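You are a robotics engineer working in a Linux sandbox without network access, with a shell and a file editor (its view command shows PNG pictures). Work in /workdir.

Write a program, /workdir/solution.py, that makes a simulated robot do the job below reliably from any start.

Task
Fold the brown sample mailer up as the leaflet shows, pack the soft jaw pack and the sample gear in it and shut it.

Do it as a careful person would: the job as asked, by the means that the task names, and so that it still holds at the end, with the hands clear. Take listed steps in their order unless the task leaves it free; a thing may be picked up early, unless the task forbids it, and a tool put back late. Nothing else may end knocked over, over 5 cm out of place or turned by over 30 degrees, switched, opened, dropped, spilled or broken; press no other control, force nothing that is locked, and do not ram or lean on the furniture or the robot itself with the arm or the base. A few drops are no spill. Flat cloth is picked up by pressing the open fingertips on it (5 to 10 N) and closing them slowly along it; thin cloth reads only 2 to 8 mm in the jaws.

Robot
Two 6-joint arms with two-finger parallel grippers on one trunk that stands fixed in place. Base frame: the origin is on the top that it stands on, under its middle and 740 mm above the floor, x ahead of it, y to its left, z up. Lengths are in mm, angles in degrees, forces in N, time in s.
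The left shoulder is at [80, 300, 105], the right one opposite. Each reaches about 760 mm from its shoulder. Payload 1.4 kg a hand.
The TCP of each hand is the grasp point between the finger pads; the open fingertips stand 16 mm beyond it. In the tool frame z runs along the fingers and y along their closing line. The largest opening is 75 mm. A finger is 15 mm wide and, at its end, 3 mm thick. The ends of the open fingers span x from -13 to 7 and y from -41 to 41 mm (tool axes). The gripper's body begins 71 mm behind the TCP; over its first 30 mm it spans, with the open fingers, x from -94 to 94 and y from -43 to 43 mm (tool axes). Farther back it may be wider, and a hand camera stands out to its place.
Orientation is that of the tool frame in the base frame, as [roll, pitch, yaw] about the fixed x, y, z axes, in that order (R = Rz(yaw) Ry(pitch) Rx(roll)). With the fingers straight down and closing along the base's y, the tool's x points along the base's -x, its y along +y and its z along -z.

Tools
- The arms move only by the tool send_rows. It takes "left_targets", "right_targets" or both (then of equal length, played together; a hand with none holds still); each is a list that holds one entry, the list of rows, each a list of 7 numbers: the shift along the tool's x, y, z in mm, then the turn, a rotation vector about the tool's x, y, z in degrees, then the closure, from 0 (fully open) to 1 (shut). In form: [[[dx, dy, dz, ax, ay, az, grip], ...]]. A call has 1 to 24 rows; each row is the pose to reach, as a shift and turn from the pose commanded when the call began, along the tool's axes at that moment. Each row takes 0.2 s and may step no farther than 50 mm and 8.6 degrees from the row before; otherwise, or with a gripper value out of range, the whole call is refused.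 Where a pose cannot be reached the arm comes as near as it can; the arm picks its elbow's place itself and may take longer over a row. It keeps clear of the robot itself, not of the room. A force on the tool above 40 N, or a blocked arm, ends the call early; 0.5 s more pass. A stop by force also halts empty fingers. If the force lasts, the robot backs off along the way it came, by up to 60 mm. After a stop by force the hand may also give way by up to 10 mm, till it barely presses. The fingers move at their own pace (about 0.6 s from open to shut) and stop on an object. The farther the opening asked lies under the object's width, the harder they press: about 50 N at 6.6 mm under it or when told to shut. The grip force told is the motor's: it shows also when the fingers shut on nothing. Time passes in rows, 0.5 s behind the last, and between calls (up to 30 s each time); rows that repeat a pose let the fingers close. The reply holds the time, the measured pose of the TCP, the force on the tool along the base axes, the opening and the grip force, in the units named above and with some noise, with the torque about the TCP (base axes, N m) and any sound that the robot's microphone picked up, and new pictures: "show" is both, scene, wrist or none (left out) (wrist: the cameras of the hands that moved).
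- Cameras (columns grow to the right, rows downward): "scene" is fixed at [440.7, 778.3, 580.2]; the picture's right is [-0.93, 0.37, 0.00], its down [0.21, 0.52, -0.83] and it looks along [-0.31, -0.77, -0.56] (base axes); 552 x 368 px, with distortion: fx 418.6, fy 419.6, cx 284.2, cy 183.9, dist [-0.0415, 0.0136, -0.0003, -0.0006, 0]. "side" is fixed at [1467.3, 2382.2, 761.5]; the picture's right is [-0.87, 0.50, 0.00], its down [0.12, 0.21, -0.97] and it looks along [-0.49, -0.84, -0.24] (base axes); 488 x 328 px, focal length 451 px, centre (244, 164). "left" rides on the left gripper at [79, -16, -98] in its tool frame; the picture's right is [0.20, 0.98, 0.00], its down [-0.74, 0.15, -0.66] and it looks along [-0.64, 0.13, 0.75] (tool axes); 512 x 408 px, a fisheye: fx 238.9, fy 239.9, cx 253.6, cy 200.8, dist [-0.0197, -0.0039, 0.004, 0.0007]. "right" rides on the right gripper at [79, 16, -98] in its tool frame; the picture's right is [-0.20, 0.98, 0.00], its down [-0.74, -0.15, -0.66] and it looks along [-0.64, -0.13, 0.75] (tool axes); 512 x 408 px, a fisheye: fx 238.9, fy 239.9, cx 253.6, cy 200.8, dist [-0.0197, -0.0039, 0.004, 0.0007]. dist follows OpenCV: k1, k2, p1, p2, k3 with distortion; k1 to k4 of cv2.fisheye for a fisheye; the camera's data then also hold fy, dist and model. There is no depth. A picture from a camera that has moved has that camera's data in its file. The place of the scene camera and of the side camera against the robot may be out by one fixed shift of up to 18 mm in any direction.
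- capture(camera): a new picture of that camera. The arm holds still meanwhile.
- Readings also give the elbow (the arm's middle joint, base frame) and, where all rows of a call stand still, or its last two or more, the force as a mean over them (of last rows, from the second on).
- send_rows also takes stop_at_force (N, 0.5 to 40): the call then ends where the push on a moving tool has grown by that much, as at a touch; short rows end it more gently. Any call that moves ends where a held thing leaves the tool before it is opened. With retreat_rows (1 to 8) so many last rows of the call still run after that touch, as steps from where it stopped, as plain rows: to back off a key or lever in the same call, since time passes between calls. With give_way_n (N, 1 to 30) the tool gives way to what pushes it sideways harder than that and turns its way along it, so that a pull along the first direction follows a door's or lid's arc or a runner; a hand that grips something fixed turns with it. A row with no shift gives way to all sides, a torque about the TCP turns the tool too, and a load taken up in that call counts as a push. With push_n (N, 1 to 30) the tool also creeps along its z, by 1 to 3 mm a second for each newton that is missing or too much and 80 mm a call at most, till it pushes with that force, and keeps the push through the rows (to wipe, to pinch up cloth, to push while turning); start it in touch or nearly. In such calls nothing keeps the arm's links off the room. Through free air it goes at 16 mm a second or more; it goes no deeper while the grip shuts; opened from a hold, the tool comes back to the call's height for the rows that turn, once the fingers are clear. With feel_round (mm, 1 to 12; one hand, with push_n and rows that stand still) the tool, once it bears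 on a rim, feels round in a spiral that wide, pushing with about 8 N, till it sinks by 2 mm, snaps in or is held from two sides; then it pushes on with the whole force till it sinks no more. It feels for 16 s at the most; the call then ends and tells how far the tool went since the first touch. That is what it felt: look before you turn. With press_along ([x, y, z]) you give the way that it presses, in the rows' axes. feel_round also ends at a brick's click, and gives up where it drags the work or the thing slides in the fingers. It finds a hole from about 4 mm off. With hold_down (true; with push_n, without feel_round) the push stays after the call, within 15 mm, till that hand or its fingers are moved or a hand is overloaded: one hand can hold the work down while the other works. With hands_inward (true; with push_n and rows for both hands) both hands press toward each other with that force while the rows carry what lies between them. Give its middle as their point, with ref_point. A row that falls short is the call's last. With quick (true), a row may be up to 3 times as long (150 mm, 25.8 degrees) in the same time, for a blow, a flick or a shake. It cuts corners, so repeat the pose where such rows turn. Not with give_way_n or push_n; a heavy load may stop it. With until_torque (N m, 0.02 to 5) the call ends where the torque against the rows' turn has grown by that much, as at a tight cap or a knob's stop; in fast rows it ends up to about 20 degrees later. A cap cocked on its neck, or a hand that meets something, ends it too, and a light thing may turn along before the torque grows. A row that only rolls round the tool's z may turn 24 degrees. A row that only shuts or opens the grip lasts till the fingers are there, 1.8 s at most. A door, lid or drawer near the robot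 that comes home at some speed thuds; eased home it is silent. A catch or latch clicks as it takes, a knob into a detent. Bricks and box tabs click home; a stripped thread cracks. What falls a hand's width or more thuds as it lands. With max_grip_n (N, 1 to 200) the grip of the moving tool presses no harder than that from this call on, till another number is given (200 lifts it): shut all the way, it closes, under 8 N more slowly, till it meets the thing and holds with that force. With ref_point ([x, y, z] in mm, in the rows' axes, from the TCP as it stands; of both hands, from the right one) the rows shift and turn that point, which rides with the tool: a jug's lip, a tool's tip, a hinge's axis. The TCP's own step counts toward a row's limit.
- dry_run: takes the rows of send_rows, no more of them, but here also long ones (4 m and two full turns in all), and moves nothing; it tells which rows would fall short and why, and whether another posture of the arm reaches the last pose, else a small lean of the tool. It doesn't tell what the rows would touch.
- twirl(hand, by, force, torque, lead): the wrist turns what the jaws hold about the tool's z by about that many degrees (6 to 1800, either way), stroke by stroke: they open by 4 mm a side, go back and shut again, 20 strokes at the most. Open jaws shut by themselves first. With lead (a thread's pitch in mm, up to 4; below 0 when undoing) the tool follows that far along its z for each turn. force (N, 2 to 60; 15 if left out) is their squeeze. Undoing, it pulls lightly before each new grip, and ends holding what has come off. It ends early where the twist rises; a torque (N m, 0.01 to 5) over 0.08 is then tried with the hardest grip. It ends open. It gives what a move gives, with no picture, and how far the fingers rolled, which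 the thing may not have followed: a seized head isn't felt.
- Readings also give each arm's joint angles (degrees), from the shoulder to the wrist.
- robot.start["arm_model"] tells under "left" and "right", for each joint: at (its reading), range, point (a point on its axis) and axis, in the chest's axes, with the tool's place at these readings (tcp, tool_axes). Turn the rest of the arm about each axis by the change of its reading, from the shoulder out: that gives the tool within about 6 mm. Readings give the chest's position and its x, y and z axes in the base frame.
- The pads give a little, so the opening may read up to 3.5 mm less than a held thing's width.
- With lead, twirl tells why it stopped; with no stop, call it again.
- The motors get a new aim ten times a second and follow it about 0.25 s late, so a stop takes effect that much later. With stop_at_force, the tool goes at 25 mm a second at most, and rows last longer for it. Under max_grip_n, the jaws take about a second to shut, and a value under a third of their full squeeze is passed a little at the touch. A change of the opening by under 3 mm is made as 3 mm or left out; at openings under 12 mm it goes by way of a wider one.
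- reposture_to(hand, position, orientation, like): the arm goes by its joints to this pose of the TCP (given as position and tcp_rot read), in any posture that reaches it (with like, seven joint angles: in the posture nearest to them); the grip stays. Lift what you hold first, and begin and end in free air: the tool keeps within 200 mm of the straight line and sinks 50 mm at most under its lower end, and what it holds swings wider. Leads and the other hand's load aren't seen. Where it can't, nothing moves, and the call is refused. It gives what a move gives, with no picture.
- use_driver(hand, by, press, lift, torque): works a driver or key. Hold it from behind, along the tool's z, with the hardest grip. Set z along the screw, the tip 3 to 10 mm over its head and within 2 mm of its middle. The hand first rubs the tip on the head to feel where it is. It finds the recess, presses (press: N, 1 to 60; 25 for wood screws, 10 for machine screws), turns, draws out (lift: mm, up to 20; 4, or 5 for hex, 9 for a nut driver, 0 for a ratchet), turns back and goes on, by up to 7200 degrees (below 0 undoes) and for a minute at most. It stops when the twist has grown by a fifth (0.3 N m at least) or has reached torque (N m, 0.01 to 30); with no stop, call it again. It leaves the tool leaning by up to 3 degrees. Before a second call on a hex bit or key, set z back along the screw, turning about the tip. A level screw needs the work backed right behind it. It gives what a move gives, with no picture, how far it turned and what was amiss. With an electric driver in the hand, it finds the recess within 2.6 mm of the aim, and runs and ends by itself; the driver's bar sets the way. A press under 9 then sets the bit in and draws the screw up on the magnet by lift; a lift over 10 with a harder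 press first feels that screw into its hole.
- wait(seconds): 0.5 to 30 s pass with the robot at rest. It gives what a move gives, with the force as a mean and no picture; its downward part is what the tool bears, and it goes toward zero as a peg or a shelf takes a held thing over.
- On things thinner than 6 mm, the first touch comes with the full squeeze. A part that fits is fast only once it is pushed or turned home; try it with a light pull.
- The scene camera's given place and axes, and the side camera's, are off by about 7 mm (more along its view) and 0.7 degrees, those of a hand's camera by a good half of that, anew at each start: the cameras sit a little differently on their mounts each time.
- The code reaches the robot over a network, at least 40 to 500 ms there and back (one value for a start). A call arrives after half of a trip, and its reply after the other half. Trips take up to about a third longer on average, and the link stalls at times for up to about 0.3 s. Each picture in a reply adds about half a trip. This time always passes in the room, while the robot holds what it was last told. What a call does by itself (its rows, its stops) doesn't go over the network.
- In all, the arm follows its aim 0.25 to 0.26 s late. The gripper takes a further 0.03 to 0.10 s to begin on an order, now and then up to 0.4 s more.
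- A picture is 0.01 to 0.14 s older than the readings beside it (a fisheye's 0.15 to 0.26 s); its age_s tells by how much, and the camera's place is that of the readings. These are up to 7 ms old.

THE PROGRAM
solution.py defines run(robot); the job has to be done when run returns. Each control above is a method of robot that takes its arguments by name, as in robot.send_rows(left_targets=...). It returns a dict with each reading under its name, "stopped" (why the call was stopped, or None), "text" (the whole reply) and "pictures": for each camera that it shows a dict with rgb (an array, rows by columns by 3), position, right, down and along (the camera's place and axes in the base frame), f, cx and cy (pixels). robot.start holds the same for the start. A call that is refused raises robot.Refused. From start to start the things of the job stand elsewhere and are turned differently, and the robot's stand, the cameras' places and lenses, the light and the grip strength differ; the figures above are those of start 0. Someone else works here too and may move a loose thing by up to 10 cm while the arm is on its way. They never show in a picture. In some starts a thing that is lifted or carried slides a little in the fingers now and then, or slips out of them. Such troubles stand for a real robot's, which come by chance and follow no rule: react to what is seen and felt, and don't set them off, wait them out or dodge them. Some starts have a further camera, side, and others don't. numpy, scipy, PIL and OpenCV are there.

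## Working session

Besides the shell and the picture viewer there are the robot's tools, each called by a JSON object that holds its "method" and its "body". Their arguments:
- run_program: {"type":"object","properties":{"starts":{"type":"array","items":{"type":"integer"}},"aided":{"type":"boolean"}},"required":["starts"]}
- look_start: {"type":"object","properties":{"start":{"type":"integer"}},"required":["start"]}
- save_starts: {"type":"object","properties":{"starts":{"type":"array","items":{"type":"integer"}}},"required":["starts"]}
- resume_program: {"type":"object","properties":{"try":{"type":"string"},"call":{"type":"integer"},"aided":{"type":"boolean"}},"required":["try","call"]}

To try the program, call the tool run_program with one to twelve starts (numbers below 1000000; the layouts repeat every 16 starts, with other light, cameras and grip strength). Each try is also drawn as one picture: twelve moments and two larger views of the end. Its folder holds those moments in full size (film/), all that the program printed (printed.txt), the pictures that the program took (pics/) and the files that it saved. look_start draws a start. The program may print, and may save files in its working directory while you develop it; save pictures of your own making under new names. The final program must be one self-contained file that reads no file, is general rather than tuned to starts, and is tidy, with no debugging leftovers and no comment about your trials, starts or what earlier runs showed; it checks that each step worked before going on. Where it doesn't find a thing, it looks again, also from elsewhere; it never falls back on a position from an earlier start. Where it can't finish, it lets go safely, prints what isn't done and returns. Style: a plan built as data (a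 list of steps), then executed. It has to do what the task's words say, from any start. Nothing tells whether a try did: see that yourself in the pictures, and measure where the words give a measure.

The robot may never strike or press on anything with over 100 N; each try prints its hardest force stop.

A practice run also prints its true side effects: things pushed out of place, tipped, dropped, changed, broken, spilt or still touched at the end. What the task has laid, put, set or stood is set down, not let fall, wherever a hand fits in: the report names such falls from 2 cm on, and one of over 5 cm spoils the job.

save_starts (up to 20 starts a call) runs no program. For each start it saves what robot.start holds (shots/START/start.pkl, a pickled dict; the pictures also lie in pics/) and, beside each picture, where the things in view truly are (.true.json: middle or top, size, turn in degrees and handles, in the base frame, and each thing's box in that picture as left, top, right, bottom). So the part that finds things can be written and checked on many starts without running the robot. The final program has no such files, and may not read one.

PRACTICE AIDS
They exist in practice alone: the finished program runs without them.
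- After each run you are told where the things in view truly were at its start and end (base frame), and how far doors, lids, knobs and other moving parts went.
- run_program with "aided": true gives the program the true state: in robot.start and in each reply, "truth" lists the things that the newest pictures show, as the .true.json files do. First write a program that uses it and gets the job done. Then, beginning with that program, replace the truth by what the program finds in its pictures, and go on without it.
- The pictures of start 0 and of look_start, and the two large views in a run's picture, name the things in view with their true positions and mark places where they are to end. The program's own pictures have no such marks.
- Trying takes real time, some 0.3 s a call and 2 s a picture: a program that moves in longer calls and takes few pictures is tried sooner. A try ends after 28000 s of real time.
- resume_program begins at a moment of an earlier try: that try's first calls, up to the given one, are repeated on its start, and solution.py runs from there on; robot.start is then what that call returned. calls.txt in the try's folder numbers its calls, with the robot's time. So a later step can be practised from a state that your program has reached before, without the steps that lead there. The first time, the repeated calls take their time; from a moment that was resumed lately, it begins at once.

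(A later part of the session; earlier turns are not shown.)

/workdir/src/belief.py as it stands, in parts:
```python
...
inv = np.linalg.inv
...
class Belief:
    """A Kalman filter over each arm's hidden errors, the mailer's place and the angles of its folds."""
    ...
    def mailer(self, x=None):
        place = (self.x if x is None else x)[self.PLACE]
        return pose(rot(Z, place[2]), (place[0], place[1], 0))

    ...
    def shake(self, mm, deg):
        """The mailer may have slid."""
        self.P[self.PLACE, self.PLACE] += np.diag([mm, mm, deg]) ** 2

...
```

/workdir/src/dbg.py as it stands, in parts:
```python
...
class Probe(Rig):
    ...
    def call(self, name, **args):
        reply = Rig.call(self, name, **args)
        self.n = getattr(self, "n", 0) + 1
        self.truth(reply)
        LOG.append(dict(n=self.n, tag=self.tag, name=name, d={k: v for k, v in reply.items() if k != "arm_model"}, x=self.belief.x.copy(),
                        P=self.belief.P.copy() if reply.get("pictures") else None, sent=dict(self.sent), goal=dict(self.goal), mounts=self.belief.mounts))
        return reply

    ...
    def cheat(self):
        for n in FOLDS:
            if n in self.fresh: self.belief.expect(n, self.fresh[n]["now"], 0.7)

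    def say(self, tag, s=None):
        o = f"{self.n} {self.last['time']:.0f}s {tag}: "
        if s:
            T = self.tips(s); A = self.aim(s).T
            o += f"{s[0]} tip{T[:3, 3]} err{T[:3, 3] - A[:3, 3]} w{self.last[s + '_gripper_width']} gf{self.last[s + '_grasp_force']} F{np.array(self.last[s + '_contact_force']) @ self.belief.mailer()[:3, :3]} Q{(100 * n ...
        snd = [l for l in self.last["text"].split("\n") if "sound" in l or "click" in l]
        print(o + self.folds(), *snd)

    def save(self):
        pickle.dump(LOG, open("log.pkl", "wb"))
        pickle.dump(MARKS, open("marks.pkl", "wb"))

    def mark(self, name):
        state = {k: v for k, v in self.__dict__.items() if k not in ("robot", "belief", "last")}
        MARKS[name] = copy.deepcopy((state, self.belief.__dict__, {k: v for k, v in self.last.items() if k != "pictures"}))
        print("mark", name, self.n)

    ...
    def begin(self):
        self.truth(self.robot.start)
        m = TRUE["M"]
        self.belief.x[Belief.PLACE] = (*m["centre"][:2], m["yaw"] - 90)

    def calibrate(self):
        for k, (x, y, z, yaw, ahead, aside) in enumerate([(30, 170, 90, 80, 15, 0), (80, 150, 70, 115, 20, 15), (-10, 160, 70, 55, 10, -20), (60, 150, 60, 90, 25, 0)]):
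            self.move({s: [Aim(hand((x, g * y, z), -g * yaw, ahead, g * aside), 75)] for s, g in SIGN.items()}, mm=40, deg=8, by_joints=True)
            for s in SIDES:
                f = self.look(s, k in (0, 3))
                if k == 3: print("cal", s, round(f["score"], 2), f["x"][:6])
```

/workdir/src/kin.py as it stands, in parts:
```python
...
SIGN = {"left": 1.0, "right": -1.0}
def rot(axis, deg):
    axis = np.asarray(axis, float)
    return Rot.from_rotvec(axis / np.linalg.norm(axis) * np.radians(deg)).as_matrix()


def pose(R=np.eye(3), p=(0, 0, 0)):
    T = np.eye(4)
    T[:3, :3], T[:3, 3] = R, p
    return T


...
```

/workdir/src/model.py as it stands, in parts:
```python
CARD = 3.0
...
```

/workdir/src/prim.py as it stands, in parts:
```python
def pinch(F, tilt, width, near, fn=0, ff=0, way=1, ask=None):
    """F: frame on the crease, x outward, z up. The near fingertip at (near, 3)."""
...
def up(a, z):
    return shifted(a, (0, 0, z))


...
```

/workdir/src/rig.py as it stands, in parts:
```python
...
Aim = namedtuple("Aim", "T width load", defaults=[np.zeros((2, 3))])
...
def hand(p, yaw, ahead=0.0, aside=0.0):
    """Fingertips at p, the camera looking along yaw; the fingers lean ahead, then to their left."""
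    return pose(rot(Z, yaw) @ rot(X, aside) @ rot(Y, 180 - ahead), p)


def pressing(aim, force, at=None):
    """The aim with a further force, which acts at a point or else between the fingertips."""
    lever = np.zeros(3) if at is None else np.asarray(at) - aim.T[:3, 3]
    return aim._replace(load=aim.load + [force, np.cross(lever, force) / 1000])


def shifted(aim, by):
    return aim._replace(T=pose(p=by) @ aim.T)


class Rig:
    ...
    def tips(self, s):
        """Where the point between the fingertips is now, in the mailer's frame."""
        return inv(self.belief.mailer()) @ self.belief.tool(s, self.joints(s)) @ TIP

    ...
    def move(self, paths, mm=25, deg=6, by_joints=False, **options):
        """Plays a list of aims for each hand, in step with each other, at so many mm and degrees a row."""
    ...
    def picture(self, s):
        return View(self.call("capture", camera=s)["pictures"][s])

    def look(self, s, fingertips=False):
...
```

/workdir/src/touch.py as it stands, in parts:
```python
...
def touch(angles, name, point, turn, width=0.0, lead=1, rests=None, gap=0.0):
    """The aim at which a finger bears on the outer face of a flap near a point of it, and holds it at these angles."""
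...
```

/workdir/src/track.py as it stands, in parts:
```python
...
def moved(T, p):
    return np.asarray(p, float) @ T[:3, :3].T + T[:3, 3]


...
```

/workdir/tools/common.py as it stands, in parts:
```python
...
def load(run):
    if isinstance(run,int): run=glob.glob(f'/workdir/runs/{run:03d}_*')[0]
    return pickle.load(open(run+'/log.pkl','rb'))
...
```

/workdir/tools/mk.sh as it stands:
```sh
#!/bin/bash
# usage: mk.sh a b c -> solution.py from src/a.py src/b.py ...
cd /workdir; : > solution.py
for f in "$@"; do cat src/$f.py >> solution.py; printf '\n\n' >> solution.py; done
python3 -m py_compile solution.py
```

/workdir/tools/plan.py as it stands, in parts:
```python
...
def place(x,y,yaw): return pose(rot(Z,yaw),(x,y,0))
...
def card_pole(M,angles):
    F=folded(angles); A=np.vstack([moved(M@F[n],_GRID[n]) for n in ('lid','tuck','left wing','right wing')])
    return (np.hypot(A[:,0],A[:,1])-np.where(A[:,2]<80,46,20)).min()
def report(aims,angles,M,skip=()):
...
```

```bash
cd /workdir && cat tools/common.py tools/geom.py tools/mock.py tools/show.py; echo ------; cat /tmp/s2.py; echo -----; cat /tmp/s4.py; ls pics start0/pics
```

```text
import sys, pickle, json, glob, os
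for f in ('kin','cam','model','track','belief'): exec(open(f'/workdir/src/{f}.py').read())
np.set_printoptions(precision=1,suppress=True,linewidth=200)
def load(run):
    if isinstance(run,int): run=glob.glob(f'/workdir/runs/{run:03d}_*')[0]
    return pickle.load(open(run+'/log.pkl','rb'))
def rectify(cam,F,x0,x1,y0,y1,s,T=None,grid=10):
    xs=np.arange(x0,x1,1/s);ys=np.arange(y0,y1,1/s)
    gx,gy=np.meshgrid(xs,ys)
    P=np.stack([gx,gy,0*gx],-1)@F[:3,:3].T+F[:3,3]
    uv=cam.project(P,T).astype(np.float32)
    im=cv2.remap(cam.rgb,uv[...,0],uv[...,1],cv2.INTER_CUBIC)[...,::-1].copy()
    if grid:
        ov=im.copy()
        for x in range(int(np.ceil(x0/grid))*grid,int(x1),grid):
            cv2.line(ov,(int((x-x0)*s),0),(int((x-x0)*s),im.shape[0]),(255,255,0) if x%(5*grid) else (0,0,255),1)
            if x%(2*grid)==0: cv2.putText(im,str(x),(int((x-x0)*s)+1,12),0,0.4,(255,0,0),1)
        for y in range(int(np.ceil(y0/grid))*grid,int(y1),grid):
            cv2.line(ov,(0,int((y-y0)*s)),(im.shape[1],int((y-y0)*s)),(255,255,0) if y%(5*grid) else (0,0,255),1)
            if y%(2*grid)==0: cv2.putText(im,str(y),(1,int((y-y0)*s)-1),0,0.4,(255,0,0),1)
        im=cv2.addWeighted(im,0.7,ov,0.3,0)
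    return im
def reading(d,s): return from_rpy(d[s+'_position'],d[s+'_tcp_rot'])
def overlay(view,fit,scale=2):
    im=cv2.resize(view.rgb[...,::-1],None,fx=scale,fy=scale,interpolation=cv2.INTER_CUBIC)
    T,a=fit['state']; P=edge_points(folded(a),T[:3,3])[0]; uv=view.project(P,T)
    for p,g,s in zip(uv,fit['good'],fit['seen']):
        if s: cv2.circle(im,tuple(int(round((v+.5)*scale-.5)) for v in p),1,(0,255,0) if g else (0,0,255),-1)
    return im
from scipy.spatial import cKDTree
def box(x,y,z,st=6):
    return np.stack(np.meshgrid(*[np.linspace(a,b,max(2,int((b-a)/st)+1)) for a,b in (x,y,z)]),-1).reshape(-1,3)
def shell(x,y,z,st=6):
    g=box(x,y,z,st);lo,hi=g.min(0),g.max(0);return g[((g==lo)|(g==hi)).any(1)]
def cyl(a,b,r,st=8):
    a,b=np.array(a,float),np.array(b,float);u=(b-a)/np.linalg.norm(b-a);v=np.cross(u,[.3,.5,.8]);v/=np.linalg.norm(v);w=np.cross(u,v)
    return np.array([a+(b-a)*t+rr*(np.cos(p)*v+np.sin(p)*w) for t in np.linspace(0,1,int(np.linalg.norm(b-a)/st)+2) for rr in ((r,r*.66,r*.33) if t in(0,1) else (r,)) for p in np.linspace(0,6.28,20)])
_F=np.array([(x,y,z) for z in np.linspace(-62,16,20) for x in np.linspace(np.interp(z,[-50,-40,-20,0,16],[-92,-62,-35,-17,-4]),7,12) for y in np.array([0,.5,1])*np.interp(z,[-50,-40,-20,0,16],[24,21,12,6,2.5])])
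_P=dict(plate=shell((-94,7),(-45,45),(-86,-62)),cyl=cyl((-44,0,-86),(-44,0,-195),29),cam=shell((72,96),(-12,12),(-120,-96)),motor=cyl((-30,0,74),(-100,0,74),32),pitch=cyl((0,-35,0),(0,35,0),32),fore=cyl((-60,0,40),(-60,0,245),28,14),upper=cyl((0,0,0),(0,0,264),35,14))
tr=lambda F,p:p@F[:3,:3].T+F[:3,3]
def parts(s,T,g):
    q=ik(s,T);_,P=fk(s,q,True)
    o=37.5*(1-g)
    c=np.array([84,-16*SIGN[s],-108])
    return dict(fp=tr(T,_F+(0,o,0)),fm=tr(T,(_F+(0,o,0))*(1,-1,1)),plate=tr(T,_P['plate']),cyl=tr(T,_P['cyl']),cam=tr(T,np.r_[_P['cam']+(0,c[1],0),np.linspace((-15,0,-120),c,14)]),
      motor=tr(P[2],_P['motor']),pitch=tr(P[2],_P['pitch']),fore=tr(P[1],_P['fore']),upper=tr(P[0],_P['upper']))
def cloud(p):
    return np.vstack(list(p.values())),np.concatenate([[k]*len(v) for k,v in p.items()])
def gap(a,b):
    (A,na),(B,nb)=cloud(a),cloud(b)
    d,i=cKDTree(A).query(B,distance_upper_bound=80);j=d.argmin()
    return (d[j],na[i[j]],nb[j]) if np.isfinite(d[j]) else (80,'','')
def pole(a):
    A,n=cloud(a);d=np.hypot(A[:,0],A[:,1])-np.where(A[:,2]<80,46,20);return d.min(),n[d.argmin()]
def floor(a):
    d={k:v[:,2].min() for k,v in a.items() if k not in('fp','fm')};k=min(d,key=d.get);return d[k],k
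"""Kinematic mock: follows the rows exactly, reports joint limits and clearances. usage: mock.py start"""
exec(open('/workdir/tools/common.py').read()); exec(open('/workdir/tools/geom.py').read())
class Mock:
    class Refused(Exception): pass
    def __init__(s,n):
        s.start=pickle.load(open(f'/workdir/shots/{n}/start.pkl','rb'))
        s.start['truth']=json.load(open(f'/workdir/shots/{n}/pics/000_scene.true.json'))['things']
        s.T={h:from_rpy(s.start[h+'_position'],s.start[h+'_tcp_rot']) for h in SIDES}; s.g={h:0 for h in SIDES}; s.t=0; s.n=0
    def rep(s):
        s.n+=1
        d=dict(s.start); d['time']=round(s.t,1)
        for h in SIDES:
            d[h+'_position']=list(s.T[h][:3,3]); d[h+'_tcp_rot']=list(rpy(s.T[h])); d[h+'_gripper_width']=75*(1-s.g[h]); d[h+'_joint angles']=list(np.insert(ik(h,s.T[h]),2,0))
        return d
    def reposture_to(s,hand,position,orientation,**k):
        s.T[hand]=from_rpy(position,orientation); return s.rep()
    def send_rows(s,left_targets=None,right_targets=None,**k):
        R={h:r[0] for h,r in (('left',left_targets),('right',right_targets)) if r}
        T0=dict(s.T); W={}
        def w(k,v,lim):
            if v[0]<lim and (k not in W or v[0]<W[k][0]): W[k]=(round(float(v[0])),*map(str,v[1:]))
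        for i in range(len(next(iter(R.values())))):
            for h in R:
                r=R[h][i]; T=T0[h]@pose(Rot.from_rotvec(np.radians(r[3:6])).as_matrix(),r[:3]); s.g[h]=r[6]
                q=ik(h,T); assert q is not None,(h,T)
                m=np.minimum(q-LO,HI-q); w(h+' joint',(m.min(),m.argmin()+1),3); s.T[h]=T
            P={h:parts(h,s.T[h],s.g[h]) for h in SIDES}
            w('hands',gap(P['left'],P['right']),15)
            for h in R: w(h+' pole',pole(P[h]),15); w(h+' floor',floor(P[h]),12)
            s.t+=.2
        s.t+=.5
        if W: sys.stderr.write(f'call {s.n+1}: {W}\n')
        return s.rep()
    def capture(s,camera): return s.rep()
    def wait(s,seconds): return s.rep()
    def dry_run(s,**k): return s.rep()
if __name__=='__main__':
    os.chdir('/tmp'); G={'__name__':'sol'}; exec(open('/workdir/solution.py').read(),G)
    if len(sys.argv)<3: G['print']=lambda *a,**k:None
    if 'Rig' in G:
        G['Rig'].look=lambda *a,**k:dict(score=1,x=np.zeros(22)); G['Rig'].picture=lambda s,*a,**k:s.call('capture',camera='left') and None
    m=Mock(int(sys.argv[1])); G['run'](m); print('mock done',m.n,'calls',round(m.t),'s')
"""show.py RUN[_start] cols scale [crop=l,t,r,b] [ov] n n n : pictures of these calls from log.pkl -> pics/m.png"""
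exec(open('/workdir/tools/common.py').read())
r=sys.argv[1]; run=glob.glob(f'/workdir/runs/{int(r.split("_")[0]):03d}_start'+(r.split('_')[1] if '_' in r else '*'))[0]
L={l['n']:l for l in load(run)}; cols,sc=int(sys.argv[2]),float(sys.argv[3]); A=sys.argv[4:]; crop=None; ov='ov' in A
for a in A:
    if a.startswith('crop='): crop=list(map(int,a[5:].split(',')))
ims=[]
for n in [int(a) for a in A if a.isdigit()]:
    for k,p in L[n]['d']['pictures'].items():
        im=cv2.resize(np.asarray(p['rgb'])[...,::-1],None,fx=sc,fy=sc,interpolation=cv2.INTER_CUBIC if sc>1 else cv2.INTER_AREA)
        if ov and k in SIDES:
            l=L.get(n+1,L[n]); B=Belief(l['mounts']); B.x=l['x']; v=View(p); T=B.eye(k,ik(k,reading(L[n]['d'] if k+'_position' in L[n]['d'] else L[n-1]['d'],k)))
            m=match_edges(v,T,B.angles(),2.5); uv=v.project(edge_points(folded(B.angles()),T[:3,3])[0],T)
            for q,s,g in zip(uv,m['seen'],m['found']&(abs(m['offset'])<1.2)):
                if s: cv2.circle(im,tuple(int(round((u+.5)*sc-.5)) for u in q),1,(0,255,0) if g else (0,0,255),-1)
        c=crop or ([30,0,480,408] if k in SIDES else [0,0,552,368])
        im=im[int(c[1]*sc):int(c[3]*sc),int(c[0]*sc):int(c[2]*sc)].copy()
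        cv2.putText(im,f'{n} {k}',(3,14),0,.5,(0,255,255),1); ims.append(im)
h=max(i.shape[0] for i in ims);w=max(i.shape[1] for i in ims)
W=np.zeros((h*((len(ims)+cols-1)//cols),w*cols,3),np.uint8)
for k,i in enumerate(ims): W[h*(k//cols):h*(k//cols)+i.shape[0],w*(k%cols):w*(k%cols)+i.shape[1]]=i
cv2.imwrite('/workdir/pics/m.png',W)
------
exec(open('/workdir/tools/plan.py').read())
from multiprocessing import Pool
def bp(s,g,way,tmax=58):
    F=pose(rot(Z,180),(-57,g*102,0))
    return [({s:pinch(F,t,63,-6,way=way)},{'front':21,'back':max(t+4,0)}) for t in (-3,30,tmax)]
BP=[((s,g,way),bp(s,g,way)) for s in SIDES for g in (1,-1) for way in (1,-1)]
def rod(t,y,psi,e,flip,r=55):
    p=np.array([-57,y,1.5])+r*cs(180-t)+4*cs(270-t)
    return Aim(hand(p,psi+90*flip,0,-flip*(90-e)),0)
def entry(y,psi,flip):
    a=rod(42,y,psi,10,flip); return shifted(a,-170*np.array([np.cos(np.radians(psi)),np.sin(np.radians(psi)),0]))
PU=[]
for s,y,psi,flip in itertools.product(SIDES,(-50,0,50),(-25,0,25),(1,-1)):
    PU.append(((s,y,psi,flip),[({s:entry(y,psi,flip)},{'front':80,'back':42})]+[({s:rod(t,y,psi,e,flip)},{'front':80,'back':t}) for t,e in ((50,12),(70,28),(90,45),(115,60),(140,70))]))
def job(k):
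    x,y,yaw=k; M=place(x,y,yaw)
    if min(card_pole(M,{'back':t}) for t in (0,15,30))<5: return None
    return k,best_variant(BP,M,-30),best_variant(PU,M,-30)
-----
exec(open('/workdir/tools/plan.py').read()); exec(open('/workdir/src/touch.py').read())
W={'front':79,'back':79}
EARS={f'{s} {e} ear':88 for s in SIDES for e in('front','back')}
def side(g,o,t): s='left' if g>0 else 'right'; return {f'{s} outer':o,f'{s} top':t,f'{s} inner':t}
BOX={**EARS,'front':87,'back':87,**side(1,90,90),**side(-1,90,90)}
def fear(ah,a0,a1):
    n='left front ear'
    return [(touch({**W,n:f},n,(75,137),(-90,ah,np.interp(f,[0,150],[a0,a1])),rests={n:0}),{**W,n:f}) for f in (0,45,90,120,152)]
def bear(ah,a0,a1):
    n='left back ear'
    return [(touch({**W,n:f},n,(-np.interp(f,[0,90],[92,78]),140),(-90,ah,np.interp(f,[0,150],[a0,a1])),rests={n:0}),{**W,n:f}) for f in (0,30,60,90,120,152)]
def spinch(way,x,tmax,lean=0):
    F=pose(rot(Z,90),(x,166.3,0))
    return [(pinch(F,t,64,-6,way=way),{**W,**EARS,'left inner':max(t+4,0)}) for t in (-3,tmax)]
def sroll(yaw,ah,x):
    out=[]; k=1 if yaw==180 else -1
    for o,t,tilt,w in ((0,8,40,0),(30,14,40,0),(60,27,35,30),(85,45,24,55),(90,60,11,45),(90,75,0,30),(90,90,0,10)):
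        A={**W,**EARS,**side(1,o,t)}
        out.append((touch(A,'left inner',(x,208),(yaw,ah,k*tilt),w,lead=k,rests={n:0 for n in side(1,0,0)}),A))
    return out
def wroll(beta,psi):
    out=[]; n='left wing'
    for f,w in ((0,0),(45,0),(80,44),(115,41),(152,24)):
        A={**BOX,n:f}; out.append((touch(A,n,(-180,127),(-90+psi,beta,0),w,lead=1,rests={n:0}),A))
    return out
def troll(yaw,e0,e1):
    out=[]
    for l,t in ((0,0),(25,12),(50,25),(55,50),(55,80),(55,108),(70,105)):
        A={**BOX,'left wing':90,'right wing':90,'lid':l,'tuck':t}; e=np.interp(l+t,[0,160],[e0,e1])
        turn=(180,e,0) if yaw==180 else (yaw,0,e*yaw/90)
        out.append((touch(A,'tuck',(-np.interp(l+t,[0,100],[272,262]),0),turn,rests={'lid':0,'tuck':0}),A))
    return out
OPS={'fear':{p:fear(*p) for p in itertools.product((20,35),(-15,0),(0,18))},
 'bear':{p:bear(*p) for p in itertools.product((10,25,40),(-35,-45),(-30,-40))},
 'spinch':{p:spinch(*p) for p in itertools.product((1,-1),(0,12),(35,))},
 'sroll':{p:sroll(*p) for p in [(180,a,x) for a in (10,20,30) for x in (10,25)]+[(0,a,x) for a in (-10,-20) for x in (10,25)]},
 'wroll':{p:wroll(*p) for p in itertools.product((65,75,85),(-15,0,15))},
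 'troll':{p:troll(*p) for p in itertools.product((180,90,-90),(20,35,50),(20,40))}}
if __name__=='__main__':
  for x,y,yaw in [(200,0,180),(250,0,180),(290,0,180),(250,60,180),(250,-60,180),(200,0,0),(260,0,0)]:
    M=place(x,y,yaw); print((x,y,yaw))
    for n,V in OPS.items():
        print('   ',n,[best_variant([(p,[({s:a},A) for a,A in K]) for p,K in V.items()],M,-20) for s in SIDES])
pics:
all_scene.png
leaf0.png
m.png
m2.png
s0.png
s10.png
s12.png

start0/pics:
000_left.json
000_left.png
000_right.json
000_right.png
000_scene.json
000_scene.png
000_side.json
000_side.png
```

View /workdir/start0/pics/000_scene.png

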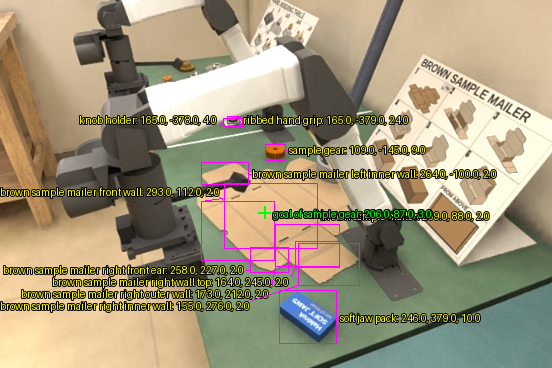

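View /workdir/pics/leaf0.png

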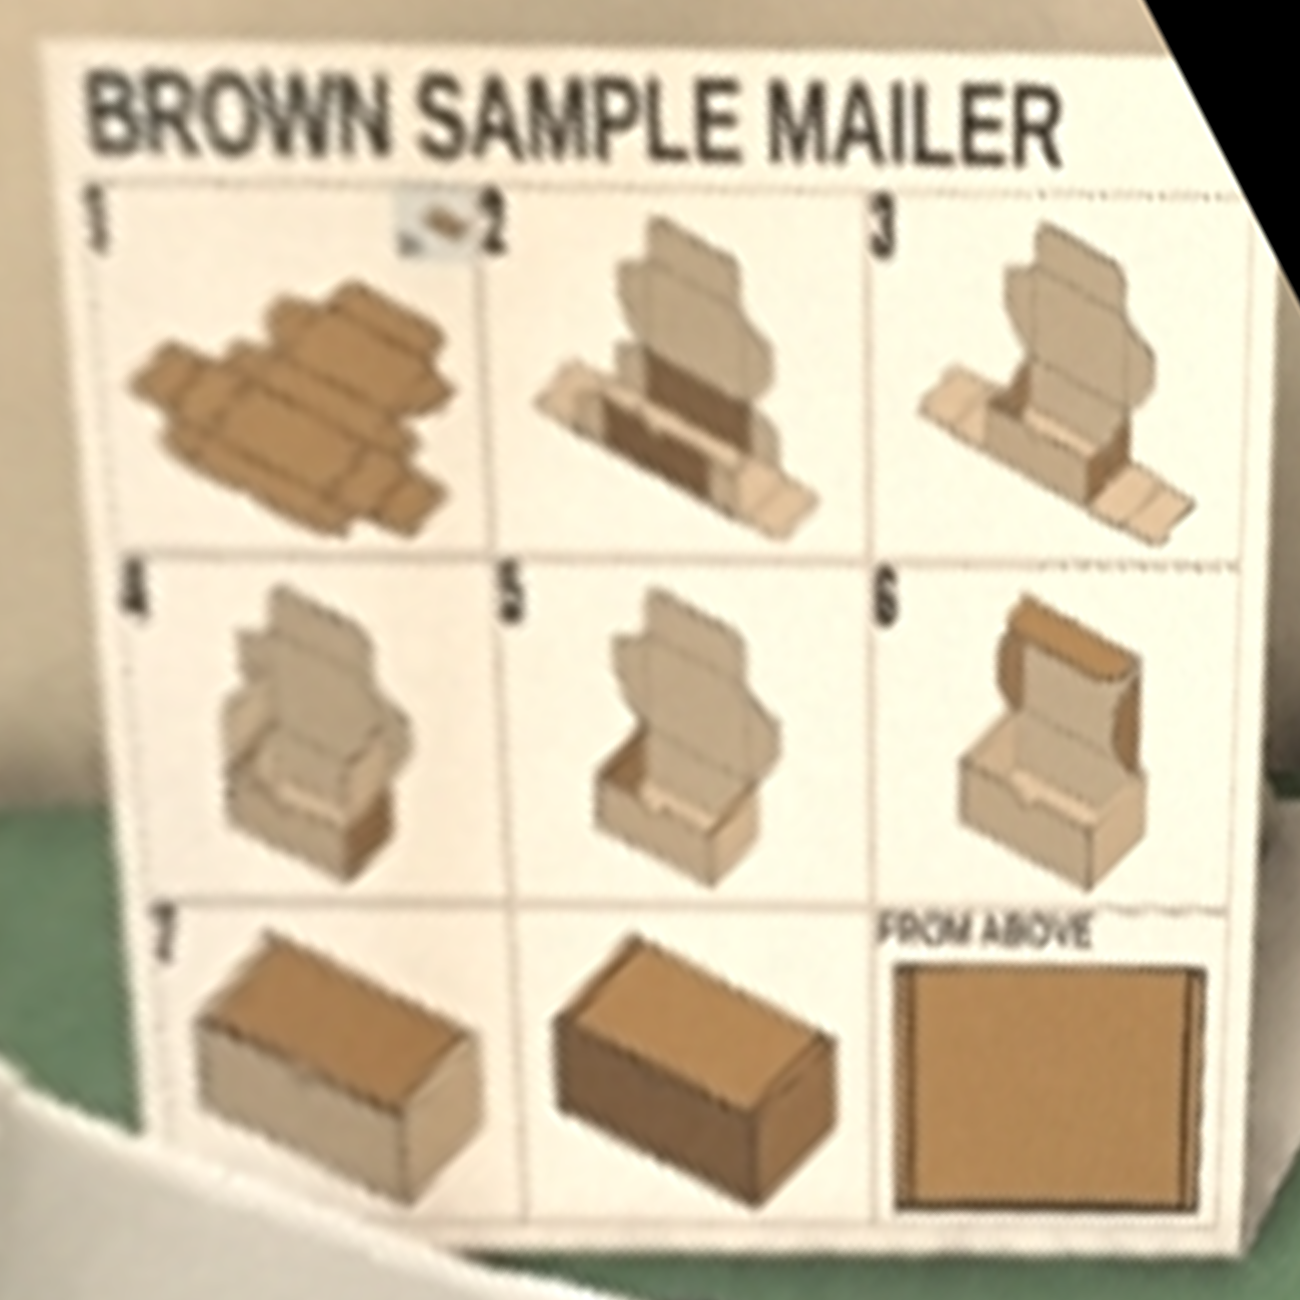

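```bash
cd /workdir && python3 -c "
import json
d=json.load(open('shots/3/pics/000_scene.true.json'))
for t in d['things']: print({k:v for k,v in t.items() if k!='box'})
print({k:v for k,v in d.items() if k!='things'})
" | cut -c1-330; cat src/e7.py; ls runs/013_start3; cat runs/013_start3/printed.txt | cut -c1-220
```

```text
{'name': 'brown sample mailer', 'centre': [214.0, -4.0, 2.0], 'size': [196.0, 113.0, 3.0], 'yaw': 85.0, 'tilt': 0, 'foot_top_z': [0.0, 3.0]}
{'name': 'soft jaw pack', 'centre': [326.0, 276.0, 10.0], 'size': [85.0, 45.0, 20.0], 'yaw': 1.0, 'tilt': 0, 'foot_top_z': [0.0, 20.0]}
{'name': 'brown sample mailer inside', 'top': [210.0, -4.0, 3.0], 'size': [152.0, 86.0], 'yaw': 85.0}
{'name': 'sample gear', 'centre': [291.0, -317.0, 9.0], 'size': [52.0, 52.0, 18.0], 'yaw': 124.0, 'tilt': 0, 'foot_top_z': [0.0, 18.0]}
{'name': 'brown sample mailer right inner wall', 'centre': [232.0, 191.0, 2.0], 'handles': [[234.0, 213.0, 2.0]], 'moves': 'turns', 'axis': [1.0, -0.09, 0.0], 'pivot': [229.0, 161.0, 2.0], 'now': 0.0, 'shut_open': [90.0, 0.0]}
{'name': 'brown sample mailer left front ear', 'centre': [288.0, -131.0, 2.0], 'handles': [[282.0, -150.0, 2.0]], 'moves': 'turns', 'axis': [-1.0, 0.09, 0.0], 'pivot': [292.0, -107.0, 2.0], 'now': -0.0, 'shut_open': [90.0, 0.0]}
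{'name': 'thumb nut', 'centre': [315.0, -488.0, 7.0], 'size': [24.0, 24.0, 14.0], 'yaw': 90.0, 'tilt': 0, 'foot_top_z': [0.0, 14.0]}
{'name': 'brown sample mailer right front ear', 'centre': [310.0, 107.0, 2.0], 'handles': [[308.0, 127.0, 2.0]], 'moves': 'turns', 'axis': [1.0, -0.09, 0.0], 'pivot': [310.0, 82.0, 2.0], 'now': -0.0, 'shut_open': [90.0, 0.0]}
{'name': 'brown sample mailer right wall top', 'centre': [229.0, 158.0, 2.0], 'moves': 'turns', 'axis': [1.0, -0.09, 0.0], 'pivot': [228.0, 155.0, 2.0], 'now': 0.0, 'shut_open': [90.0, 0.0]}
{'name': 'brown sample mailer left inner wall', 'centre': [196.0, -199.0, 2.0], 'handles': [[194.0, -222.0, 2.0]], 'moves': 'turns', 'axis': [-1.0, 0.09, 0.0], 'pivot': [198.0, -169.0, 2.0], 'now': 0.0, 'shut_open': [90.0, 0.0]}
{'name': 'thumb nut', 'centre': [250.0, -488.0, 7.0], 'size': [24.0, 24.0, 14.0], 'yaw': 90.0, 'tilt': 0, 'foot_top_z': [0.0, 14.0]}
{'name': 'brown sample mailer left wall top', 'centre': [199.0, -166.0, 2.0], 'moves': 'turns', 'axis': [-1.0, 0.09, 0.0], 'pivot': [199.0, -163.0, 2.0], 'now': 0.0, 'shut_open': [90.0, 0.0]}
{'name': 'brown sample mailer right outer wall', 'centre': [226.0, 124.0, 2.0], 'moves': 'turns', 'axis': [1.0, -0.09, 0.0], 'pivot': [223.0, 94.0, 2.0], 'now': -0.0, 'shut_open': [90.0, 0.0]}
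{'name': 'brown sample mailer left outer wall', 'centre': [202.0, -132.0, 2.0], 'moves': 'turns', 'axis': [-1.0, 0.09, 0.0], 'pivot': [205.0, -102.0, 2.0], 'now': -0.0, 'shut_open': [90.0, 0.0]}
{'name': 'knurled work stop', 'centre': [210.0, 485.0, 7.0], 'size': [31.0, 31.0, 14.0], 'yaw': 90.0, 'tilt': 0, 'foot_top_z': [0.0, 14.0]}
{'name': 'ribbed hand grip', 'centre': [165.0, -479.0, 24.0], 'size': [40.0, 40.0, 22.0], 'yaw': 90.0, 'tilt': 87, 'foot_top_z': [3.0, 44.0]}
{'time_s': 0.0}
def run(robot):
    r = Probe.resume(robot, "013", "lifted")
    try:
        H = Aim(hand((-45, 60, 3), -90, 30), 75); F = pose(p=(57, -55, 0))
        def P(a, f=0, R=None, over=10, n=4.5):
            p = np.interp(a, [60, 110], [60, 54]) * cs(a) + (0, 0, 1.5) + 1.5 * cs(a - 90); p[2] -= np.interp(a, [60, 110], [over, -2])
            A = finger(F @ hand(p, 90, 30), -1, 75)
            return pressing(A, f * cs(a + 90) - (f > 0) * np.interp(a, [20, 70], [n, 0]) * cs(a), moved(F, p))
        r.move({"left": [up(H, 40)], "right": [shifted(P(20), (15, 0, 50))]}, by_joints=True)
        r.move({"left": [up(H, 5), H, pressing(H, (0, 0, -18))]}, mm=10)
        rest = 18
        for top, hold, extra in ((100, 0, 0), (100, 15, 0), (100, 0, 0), (150, 0, 0), (172, 0, 4), (175, 10, 8)):
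            r.move({"right": [shifted(P(rest - 3), (15, 0, 40)), shifted(P(rest - 3), (12, 0, 0))]}, mm=20)
            r.move({"right": [P(rest, 0.1)] * 2 + [P(a, 1.5 + a / 45) for a in np.arange(rest, top, 10)] + [P(top, 1.5 + top / 45 + extra)]}, mm=10)
            if hold:
                r.picture("left"); r.say(f"top {top}", "right")
                r.call("wait", seconds=hold)
            r.picture("left"); r.say(f"top {top}", "right")
            r.move({"right": [P(a) for a in np.arange(top, top * .45 - 10, -12)]}, mm=20)
            r.move({"right": [shifted(r.aim("right"), (15, 0, 0)), shifted(r.aim("right"), (15, 0, 50))]})
            r.picture("left"); r.say("rest"); r.cheat()
            rest = r.fresh["front"]["now"]
            r.belief.shake(3, 1); f = r.look("right"); print(f["score"], r.belief.x[36:39])
        r.call("wait", seconds=20)
        r.picture("left"); r.say("later")
    finally:
        r.save()
calls.txt
film
film.png
log.pkl
marks.pkl
pics
printed.txt
solution.py
cal left 0.85 [-0.2 -0.3  0.4 -0.1 -0.3  0.1]
cal right 0.91 [-0.3 -0.4 -0.6 -0.  -0.1  0.1]
20 25s pinched front: r tip[ 87.6 -33.4   1.2] err[2.5 1.6 0. ] w57.5 gf12.6 F[-0.   0.3 16.5] Q[-1 53  0] M[214.0, -4.0, 2.0] -5.0 t0 
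22 27s tilt 44: r tip[ 75.  -34.1  24.5] err[ 0.2  0.9 -1.5] w57.3 gf10.6 F[3.6 1.4 8.6] Q[-7 21  1] M[213.0, -3.0, 2.0] -5.0 t0 front=47
25 31s free: M[212.0, -3.0, 2.0] -6.0 t0 front=18
mark lifted 26
31 42s top 70: r tip[ 24.6 -59.7  44.8] err[-15.8  -4.7  -2.7] w75.0 gf0.1 F[0.3 0.3 1.2] Q[-3 -2  3] M[212.0, -5.0, 2.0] -6.0 t0 front=20
34 45s rest: M[212.0, -5.0, 2.0] -6.0 t0 front=14
37 51s top 90: r tip[  2.  -62.5  46.8] err[-19.   -7.5  -4.7] w75.0 gf0.0 F[ 0.7 -1.3  0. ] Q[ 2 -5  4] M[212.0, -5.0, 2.0] -6.0 t0 front=19
40 54s rest: M[212.0, -5.0, 2.0] -6.0 t0 front=14
43 60s top 120: r tip[-22.6 -64.6  38.1] err[-18.4  -9.6  -7.5] w75.0 gf0.0 F[ 0.7  0.3 -0.8] Q[ 2  0 -1] M[212.0, -5.0, 2.0] -6.0 t0 front=19
46 63s rest: M[212.0, -5.0, 2.0] -6.0 t0 front=19
49 70s top 150: r tip[-36.3 -65.6  19.6] err[-13.2 -10.6  -8.2] w75.0 gf0.0 F[-0.1  0.6  0.4] Q[0 1 1] M[212.0, -5.0, 2.0] -6.0 t0 
52 73s rest: M[212.0, -5.0, 2.0] -6.0 t0 front=19
55 81s top 172: r tip[-35.9 -63.8   6.4] err[-6.1 -8.8 -3.6] w75.0 gf0.1 F[-2.2 -1.7  5.9] Q[ -5 -22  -3] M[212.0, -5.0, 2.0] -6.0 t0 
58 84s rest: M[212.0, -5.0, 2.0] -6.0 t0 front=19
60 104s later: M[212.0, -5.0, 2.0] -6.0 t0 front=19
```

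```bash
cd /workdir
cat > /tmp/s5.py <<'E'
exec(open('/workdir/tools/plan.py').read()); exec(open('/workdir/src/touch.py').read())
for pl in [(260,100,90),(260,70,90),(240,100,90)]:
  M=place(*pl); print(pl, 'pole', card_pole(M,{'back':30}))
  F=pose(p=(57,-35,0))
  for t in (-3,44): print(' fp',t,report({'left':pinch(F,t,65,-6,way=-1)},{'front':max(t,0)},M,('front','base')))
  for g,way in ((-1,1),(1,1),(1,-1),(-1,-1)):
    F=pose(rot(Z,180),(-57,g*102,0))
    for t in (-3,58): print(' bp',g,way,t,report({'left':pinch(F,t,63,-6,way=way)},{'front':18,'back':max(t+4,0)},M,('back','base')))
  if pl!=(260,100,90): continue
  y=-55
  H=Aim(hand((30,y,3),-90,0,-45),0)
  for x,z,e in ((-265,80,35),(-190,45,20),(-135,35,13)):
    print(' in',x,report({'left':H,'right':Aim(hand((x,y,z),-90,0,90-e),0)},{'front':18,'back':35},M,('base',)))
  for t,e in ((47,13),(70,28),(90,45),(115,60),(138,70)):
    A={'front':18,'back':t}; a=touch(A,'back',(-112,y),(-90,0,90-e),rests={'back':0})
    print(' push',t,a.T[:3,3],a.load[0],report({'left':H,'right':a},A,M,('base','back')))
E
python3 /tmp/s5.py
```

```text
(260, 100, 90) pole 85.46974197330655
 fp -3 l q[ 21  11 118  50  87  21] m37 fl77 po238 ob135 sg80 F38.9:right front ear B99:/
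 fp 44 l q[ 42  38  88  87 121  51] m1 fl51 po189 ob204 sg80 F25.4:right outer B48.3:plate/right outer
 bp -1 1 -3 l q[40 45 66 70 92 40] m18 fl77 po213 ob304 sg80 F0.0:right outer B81.6:upper/front
 bp -1 1 58 l q[ 18  25 116  13  36  32] m19 fl34 po249 ob214 sg80 F0.0:right outer B30.9:plate/base
 bp 1 1 -3 l q[ 64  17 110  56  91  64] m32 fl77 po44 ob205 sg80 F0.0:left outer B91.0:upper/front
 bp 1 1 58 l q[ 38 -14 164 -14  48  56] m-9 fl34 po107 ob63 sg80 F0.0:left outer B30.9:plate/base
 bp 1 -1 -3 l q[  80   12  117   54   91 -100] m18 fl77 po17 ob165 sg80 F0.0:left outer B94.1:upper/front
 bp 1 -1 58 l q[  65  -38  177  -14   69 -104] m-22 fl34 po66 ob4 sg80 F0.0:left outer B30.9:plate/base
 bp -1 -1 -3 l q[  49   30   91   61   92 -131] m-13 fl77 po190 ob267 sg80 F0.0:right outer B86.2:upper/front
 bp -1 -1 58 l q[  24    9  139   -1   39 -140] m-22 fl34 po236 ob170 sg80 F0.0:right outer B30.9:plate/base
 in -265 l q[  8  16 125  31  46  11] m29 fl26 po253 ob133 sg80 F11.6:front B5.2:plate/front | r q[ -3  12 116  56  35  -5] m18 fl88 po257 ob119 sg80 F47.1:tuck B67.9:plate/tuck | hh80 /
 in -190 l q[  8  16 125  31  46  11] m29 fl26 po253 ob133 sg80 F11.6:front B5.2:plate/front | r q[  7  18 131  12  21  21] m4 fl29 po253 ob136 sg80 F33.1:tuck B15.9:plate/tuck | hh80 /
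 in -135 l q[  8  16 125  31  46  11] m29 fl26 po253 ob133 sg80 F11.6:front B5.2:plate/front | r q[ 16  25 139 -35  21  52] m4 fl9 po215 ob164 sg66 F13.5:lid B3.3:plate/tuck | hh80 /
 push 47 [-97.1 -55.   39.3] [1.2 0.  1.1] l q[  8  16 125  31  46  11] m29 fl26 po253 ob133 sg80 F11.6:front B5.2:plate/front | r q[ 23  27 138 -44  26  62] m9 fl13 po198 ob185 sg66 F2.0:lid B8.4:plate/right wing | hh80 /
 push 70 [-79. -55.  52.] [2.1 0.  0.8] l q[  8  16 125  31  46  11] m29 fl26 po253 ob133 sg80 F11.6:front B5.2:plate/front | r q[ 28  18 127  -6  39  49] m22 fl49 po210 ob214 sg80 F2.4:lid B20.6:plate/lid | hh80 /
 push 90 [-60.3 -55.   56.5] [2.7 0.  0.1] l q[  8  16 125  31  46  11] m29 fl26 po253 ob133 sg80 F11.6:front B5.2:plate/front | r q[ 35  18 111  21  55  45] m38 fl80 po201 ob250 sg80 F2.6:lid B25.1:plate/lid | hh80 /
 push 115 [-36.4 -55.   52.6] [ 3.1  0.  -1.3] l q[  8  16 125  31  46  11] m29 fl26 po253 ob133 sg80 F11.6:front B5.2:plate/front | r q[42 26 93 41 68 46] m47 fl90 po201 ob269 sg80 F3.2:lid B39.5:plate/lid | hh79 fm/fp
 push 138 [-17.8 -55.   40.1] [ 2.7  0.  -2.8] l q[  8  16 125  31  46  11] m29 fl26 po253 ob133 sg80 F11.6:front B5.2:plate/front | r q[47 35 78 53 76 49] m35 fl85 po194 ob236 sg80 F3.9:lid B56.4:plate/right wing | hh56 fm/fp
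(260, 70, 90) pole 99.56988861232904
 fp -3 l q[ 26  13 115  50  87  26] m38 fl77 po220 ob155 sg80 F38.9:right front ear B99:/
 fp 44 l q[ 45  43  79  92 119  54] m-4 fl51 po183 ob219 sg80 F25.4:right outer B48.3:plate/right outer
 bp -1 1 -3 l q[43 51 56 75 92 43] m13 fl77 po206 ob281 sg80 F0.0:right outer B97.5:upper/front
 bp -1 1 58 l q[ 22  26 115   8  38  38] m21 fl34 po245 ob233 sg80 F0.0:right outer B30.9:plate/base
 bp 1 1 -3 l q[ 66  23 102  58  91  66] m30 fl77 po48 ob190 sg80 F0.0:left outer B96.7:upper/front
 bp 1 1 58 l q[ 45  -8 161 -21  53  62] m-6 fl34 po84 ob77 sg80 F0.0:left outer B30.9:plate/base
 bp 1 -1 -3 l q[ 81  18 109  56  90 -99] m19 fl77 po17 ob136 sg80 F0.0:left outer B99:/
 bp 1 -1 58 l q[  70  -24  173  -25   73 -101] m-18 fl34 po43 ob23 sg80 F0.0:left outer B30.9:plate/base
 bp -1 -1 -3 l q[  52   35   83   64   92 -128] m-10 fl77 po180 ob263 sg80 F0.0:right outer B95.9:upper/front
 bp -1 -1 58 l q[  29   11  138   -7   42 -133] m-15 fl34 po228 ob177 sg80 F0.0:right outer B30.9:plate/base
(240, 100, 90) pole 67.50899988339165
 fp -3 l q[ 22   7 122  49  87  22] m33 fl77 po223 ob120 sg80 F38.9:right front ear B99:/
 fp 44 l q[ 44  35  92  86 120  53] m2 fl51 po170 ob187 sg80 F25.4:right outer B48.3:plate/right outer
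 bp -1 1 -3 l q[42 41 73 68 92 42] m20 fl77 po209 ob293 sg80 F0.0:right outer B77.1:upper/front
 bp -1 1 58 l q[ 19  21 121  10  37  33] m20 fl34 po248 ob198 sg80 F0.0:right outer B30.9:plate/base
 bp 1 1 -3 l q[ 67  16 112  55  91  67] m33 fl77 po24 ob198 sg80 F0.0:left outer B84.8:upper/front
 bp 1 1 58 l q[ 43 -19 167 -16  51  60] m-12 fl34 po87 ob46 sg80 F0.0:left outer B30.9:plate/base
 bp 1 -1 -3 l q[ 84  11 118  54  90 -96] m22 fl77 po-3 ob162 sg80 F0.0:left outer B97.3:upper/front
 bp 1 -1 58 l q[ 74 -43 178 -12  77 -99] m-23 fl34 po54 ob1 sg80 F0.0:left outer B30.9:plate/base
 bp -1 -1 -3 l q[  51   27   95   60   92 -129] m-11 fl77 po186 ob254 sg80 F0.0:right outer B80.7:upper/front
 bp -1 -1 58 l q[  26    5  144   -4   40 -138] m-20 fl34 po217 ob150 sg80 F0.0:right outer B30.9:plate/base
```

```bash
cd /workdir && cat > src/ops.py <<'E'
def place_at(x, y, yaw):
    return pose(rot(Z, yaw), (x, y, 0))


def raised(aim, z):
    return shifted(aim, (0, 0, z))


def backed(aim, by):
    """The aim drawn back along the fingers."""
    return Aim(aim.T @ pose(p=(0, 0, -by)), aim.width)


def spoke(deg):
    return np.array([np.cos(np.radians(deg)), 0, np.sin(np.radians(deg))])


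def park(rig, *sides):
    rig.move({s: [Aim(inv(rig.belief.mailer()) @ hand((330, 300 * SIGN[s], 130), -40 * SIGN[s], 10), rig.width[s])] for s in sides}, 40, 8, by_joints=True)


def hold(rig, s, aim, force=16):
    rig.move({s: [raised(aim, 25)]}, 35, 8, by_joints=True)
    rig.move({s: [raised(aim, 4), aim, pressing(aim, (0, 0, -force))]}, mm=10)


def let_go(rig, s, z=50):
    aim = Aim(rig.aim(s).T, rig.width[s])
    rig.move({s: [aim, raised(aim, 6), raised(aim, z)]})


def drag(rig, s, aim, stops, force=7):
    """Presses the fingertips on the base and slides the mailer through these places."""
    M = rig.belief.mailer()
    hold(rig, s, aim, force)
    before = rig.tips(s)
    rig.move({s: [pressing(Aim(inv(M) @ place_at(*p) @ aim.T, aim.width), (0, 0, -force)) for p in stops]}, 12, 4)
    rig.move({s: [Aim(rig.aim(s).T, aim.width)] * 2})
    M = M @ rig.tips(s) @ inv(before)
    yaw = np.degrees(np.arctan2(M[1, 0], M[0, 0]))
    rig.belief.x[Belief.PLACE] = (*M[:2, 3], stops[-1][2] + (yaw - stops[-1][2] + 180) % 360 - 180)
    rig.belief.shake(4, 2)
    let_go(rig, s, 70)


def pinch(F, tilt, width, near, way, down=0, lift=0, ask=None):
    """F lies on a crease, x outward. One fingertip stands on the card at near; the other is tilted up about it."""
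    T = hand((near, 0, CARD), 90 * way, 0, -way * tilt)
    T[:3, 3] += spoke(tilt) * (width / 2 + 1.25)
    aim = pressing(Aim(F @ T, width if ask is None else ask), (0, 0, -down), moved(F, (near, 0, CARD)))
    return pressing(aim, F[:3, :3] @ spoke(tilt + 90) * lift, moved(F, (near, 0, CARD) + spoke(tilt) * width))


def pinch_up(rig, s, F, length, way, tilt, near=-6, spare=7, seconds=0):
    """Pinches a flap between its edge and a point behind its crease, and tilts it up."""
    w = length - near - 1.25
    rig.move({s: [raised(pinch(F, -3, w + spare, near, way), 50)]}, 35, 8, by_joints=True)
    rig.look(s)
    rig.move({s: [raised(pinch(F, -3, w + spare, near, way), 8)]}, mm=15, max_grip_n=9)
    rig.move({s: [pinch(F, -3, w + spare, near, way), pinch(F, -3, w + spare, near, way, 4, -3)]}, mm=5)
    rig.move({s: [pinch(F, -3, w, near, way, 5, -3, w - 15)] * 5 + [pinch(F, -3, w, near, way, 14, -1, w - 15)]})
    rig.say("pinched", s)
    rig.move({s: [pinch(F, tilt, w - tilt / 20, near, way, 14, 3, w - 15)]}, 60, 7.9)
    rig.picture(s); rig.say("tilted", s)
    if seconds:
        rig.call("wait", seconds=seconds)
        rig.picture(s); rig.say("held", s)
    rig.move({s: [pinch(F, tilt, 75, near, way, 6)] * 3})
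    rig.move({s: [raised(pinch(F, tilt, 75, near, way), 5), raised(pinch(F, tilt - 10, 75, near, way), 40), raised(pinch(F, 5, 75, near, way), 70)]})
    rig.picture(s); rig.say("free"); rig.cheat()
E
cat > src/e9.py <<'E'
def run(robot):
    r = Probe(robot)
    try:
        r.begin(); r.calibrate()
        park(r, "left", "right")
        x, y, yaw = r.belief.x[Belief.PLACE]
        drag(r, "right", Aim(hand((0, 0, 3), 0, 0), 75), [(285, 35, yaw), (285, 35, 90), (260, 100, 90)])
        print(r.belief.x[36:39]); f = r.look("right"); r.say("dragged"); print(f["score"], r.belief.x[36:39])
        park(r, "right")
        r.mark("p1")
        pinch_up(r, "left", pose(p=(57, 40, 0)), 61, -1, 44)
        r.belief.shake(2, 1)
        r.mark("front")
        pinch_up(r, "left", pose(rot(Z, 180), (-57, -102, 0)), 58.5, 1, 58, spare=5, seconds=4)
        r.mark("back")
    finally:
        r.save()
E
sed -i 's/G\[.Rig.\].look=lambda \*a,\*\*k:dict(score=1,x=np.zeros(22));/G["Rig"].look=lambda s,*a,**k:s.call("capture",camera="left") and dict(score=1,x=np.zeros(22));/' tools/mock.py
tools/mk.sh kin cam model track belief rig touch dbg ops e9 && python3 tools/mock.py 4
```

```text
call 19: {'hands': (5, 'fm', 'motor')}
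call 20: {'hands': (3, 'fm', 'motor')}
Traceback (most recent call last):
  File "/workdir/tools/mock.py", line 42, in <module>
    m=Mock(int(sys.argv[1])); G['run'](m); print('mock done',m.n,'calls',round(m.t),'s')
                              ~~~~~~~~^^^
  File "<string>", line 794, in run
  File "<string>", line 758, in drag
  File "<string>", line 744, in let_go
  File "<string>", line 533, in move
  File "<string>", line 515, in solve
sol.Trouble: the right hand cannot reach [-1. -6. 73.] None
```

```bash
cd /workdir && sed -i 's/drag(r, "right", Aim(hand((0, 0, 3), 0, 0), 75)/drag(r, "left", Aim(hand((0, 0, 3), -90, 0), 75)/; s/f = r.look("right"); r.say("dragged")/f = r.look("left"); r.say("dragged")/; /park(r, "right")/d; s/park(r, "left", "right")/park(r, "right")/' src/e9.py && sed -i 's/hand((330, 300 \* SIGN\[s\], 130), -40 \* SIGN\[s\], 10)/hand((300, 310 * SIGN[s], 120), -30 * SIGN[s], 10)/' src/ops.py && tools/mk.sh kin cam model track belief rig touch dbg ops e9 && python3 tools/mock.py 4
```

```text
mock done 44 calls 51 scall 31: {'left joint': (2, '4')}
call 38: {'left floor': (-13, 'plate')}
call 42: {'left floor': (3, 'plate')}
```

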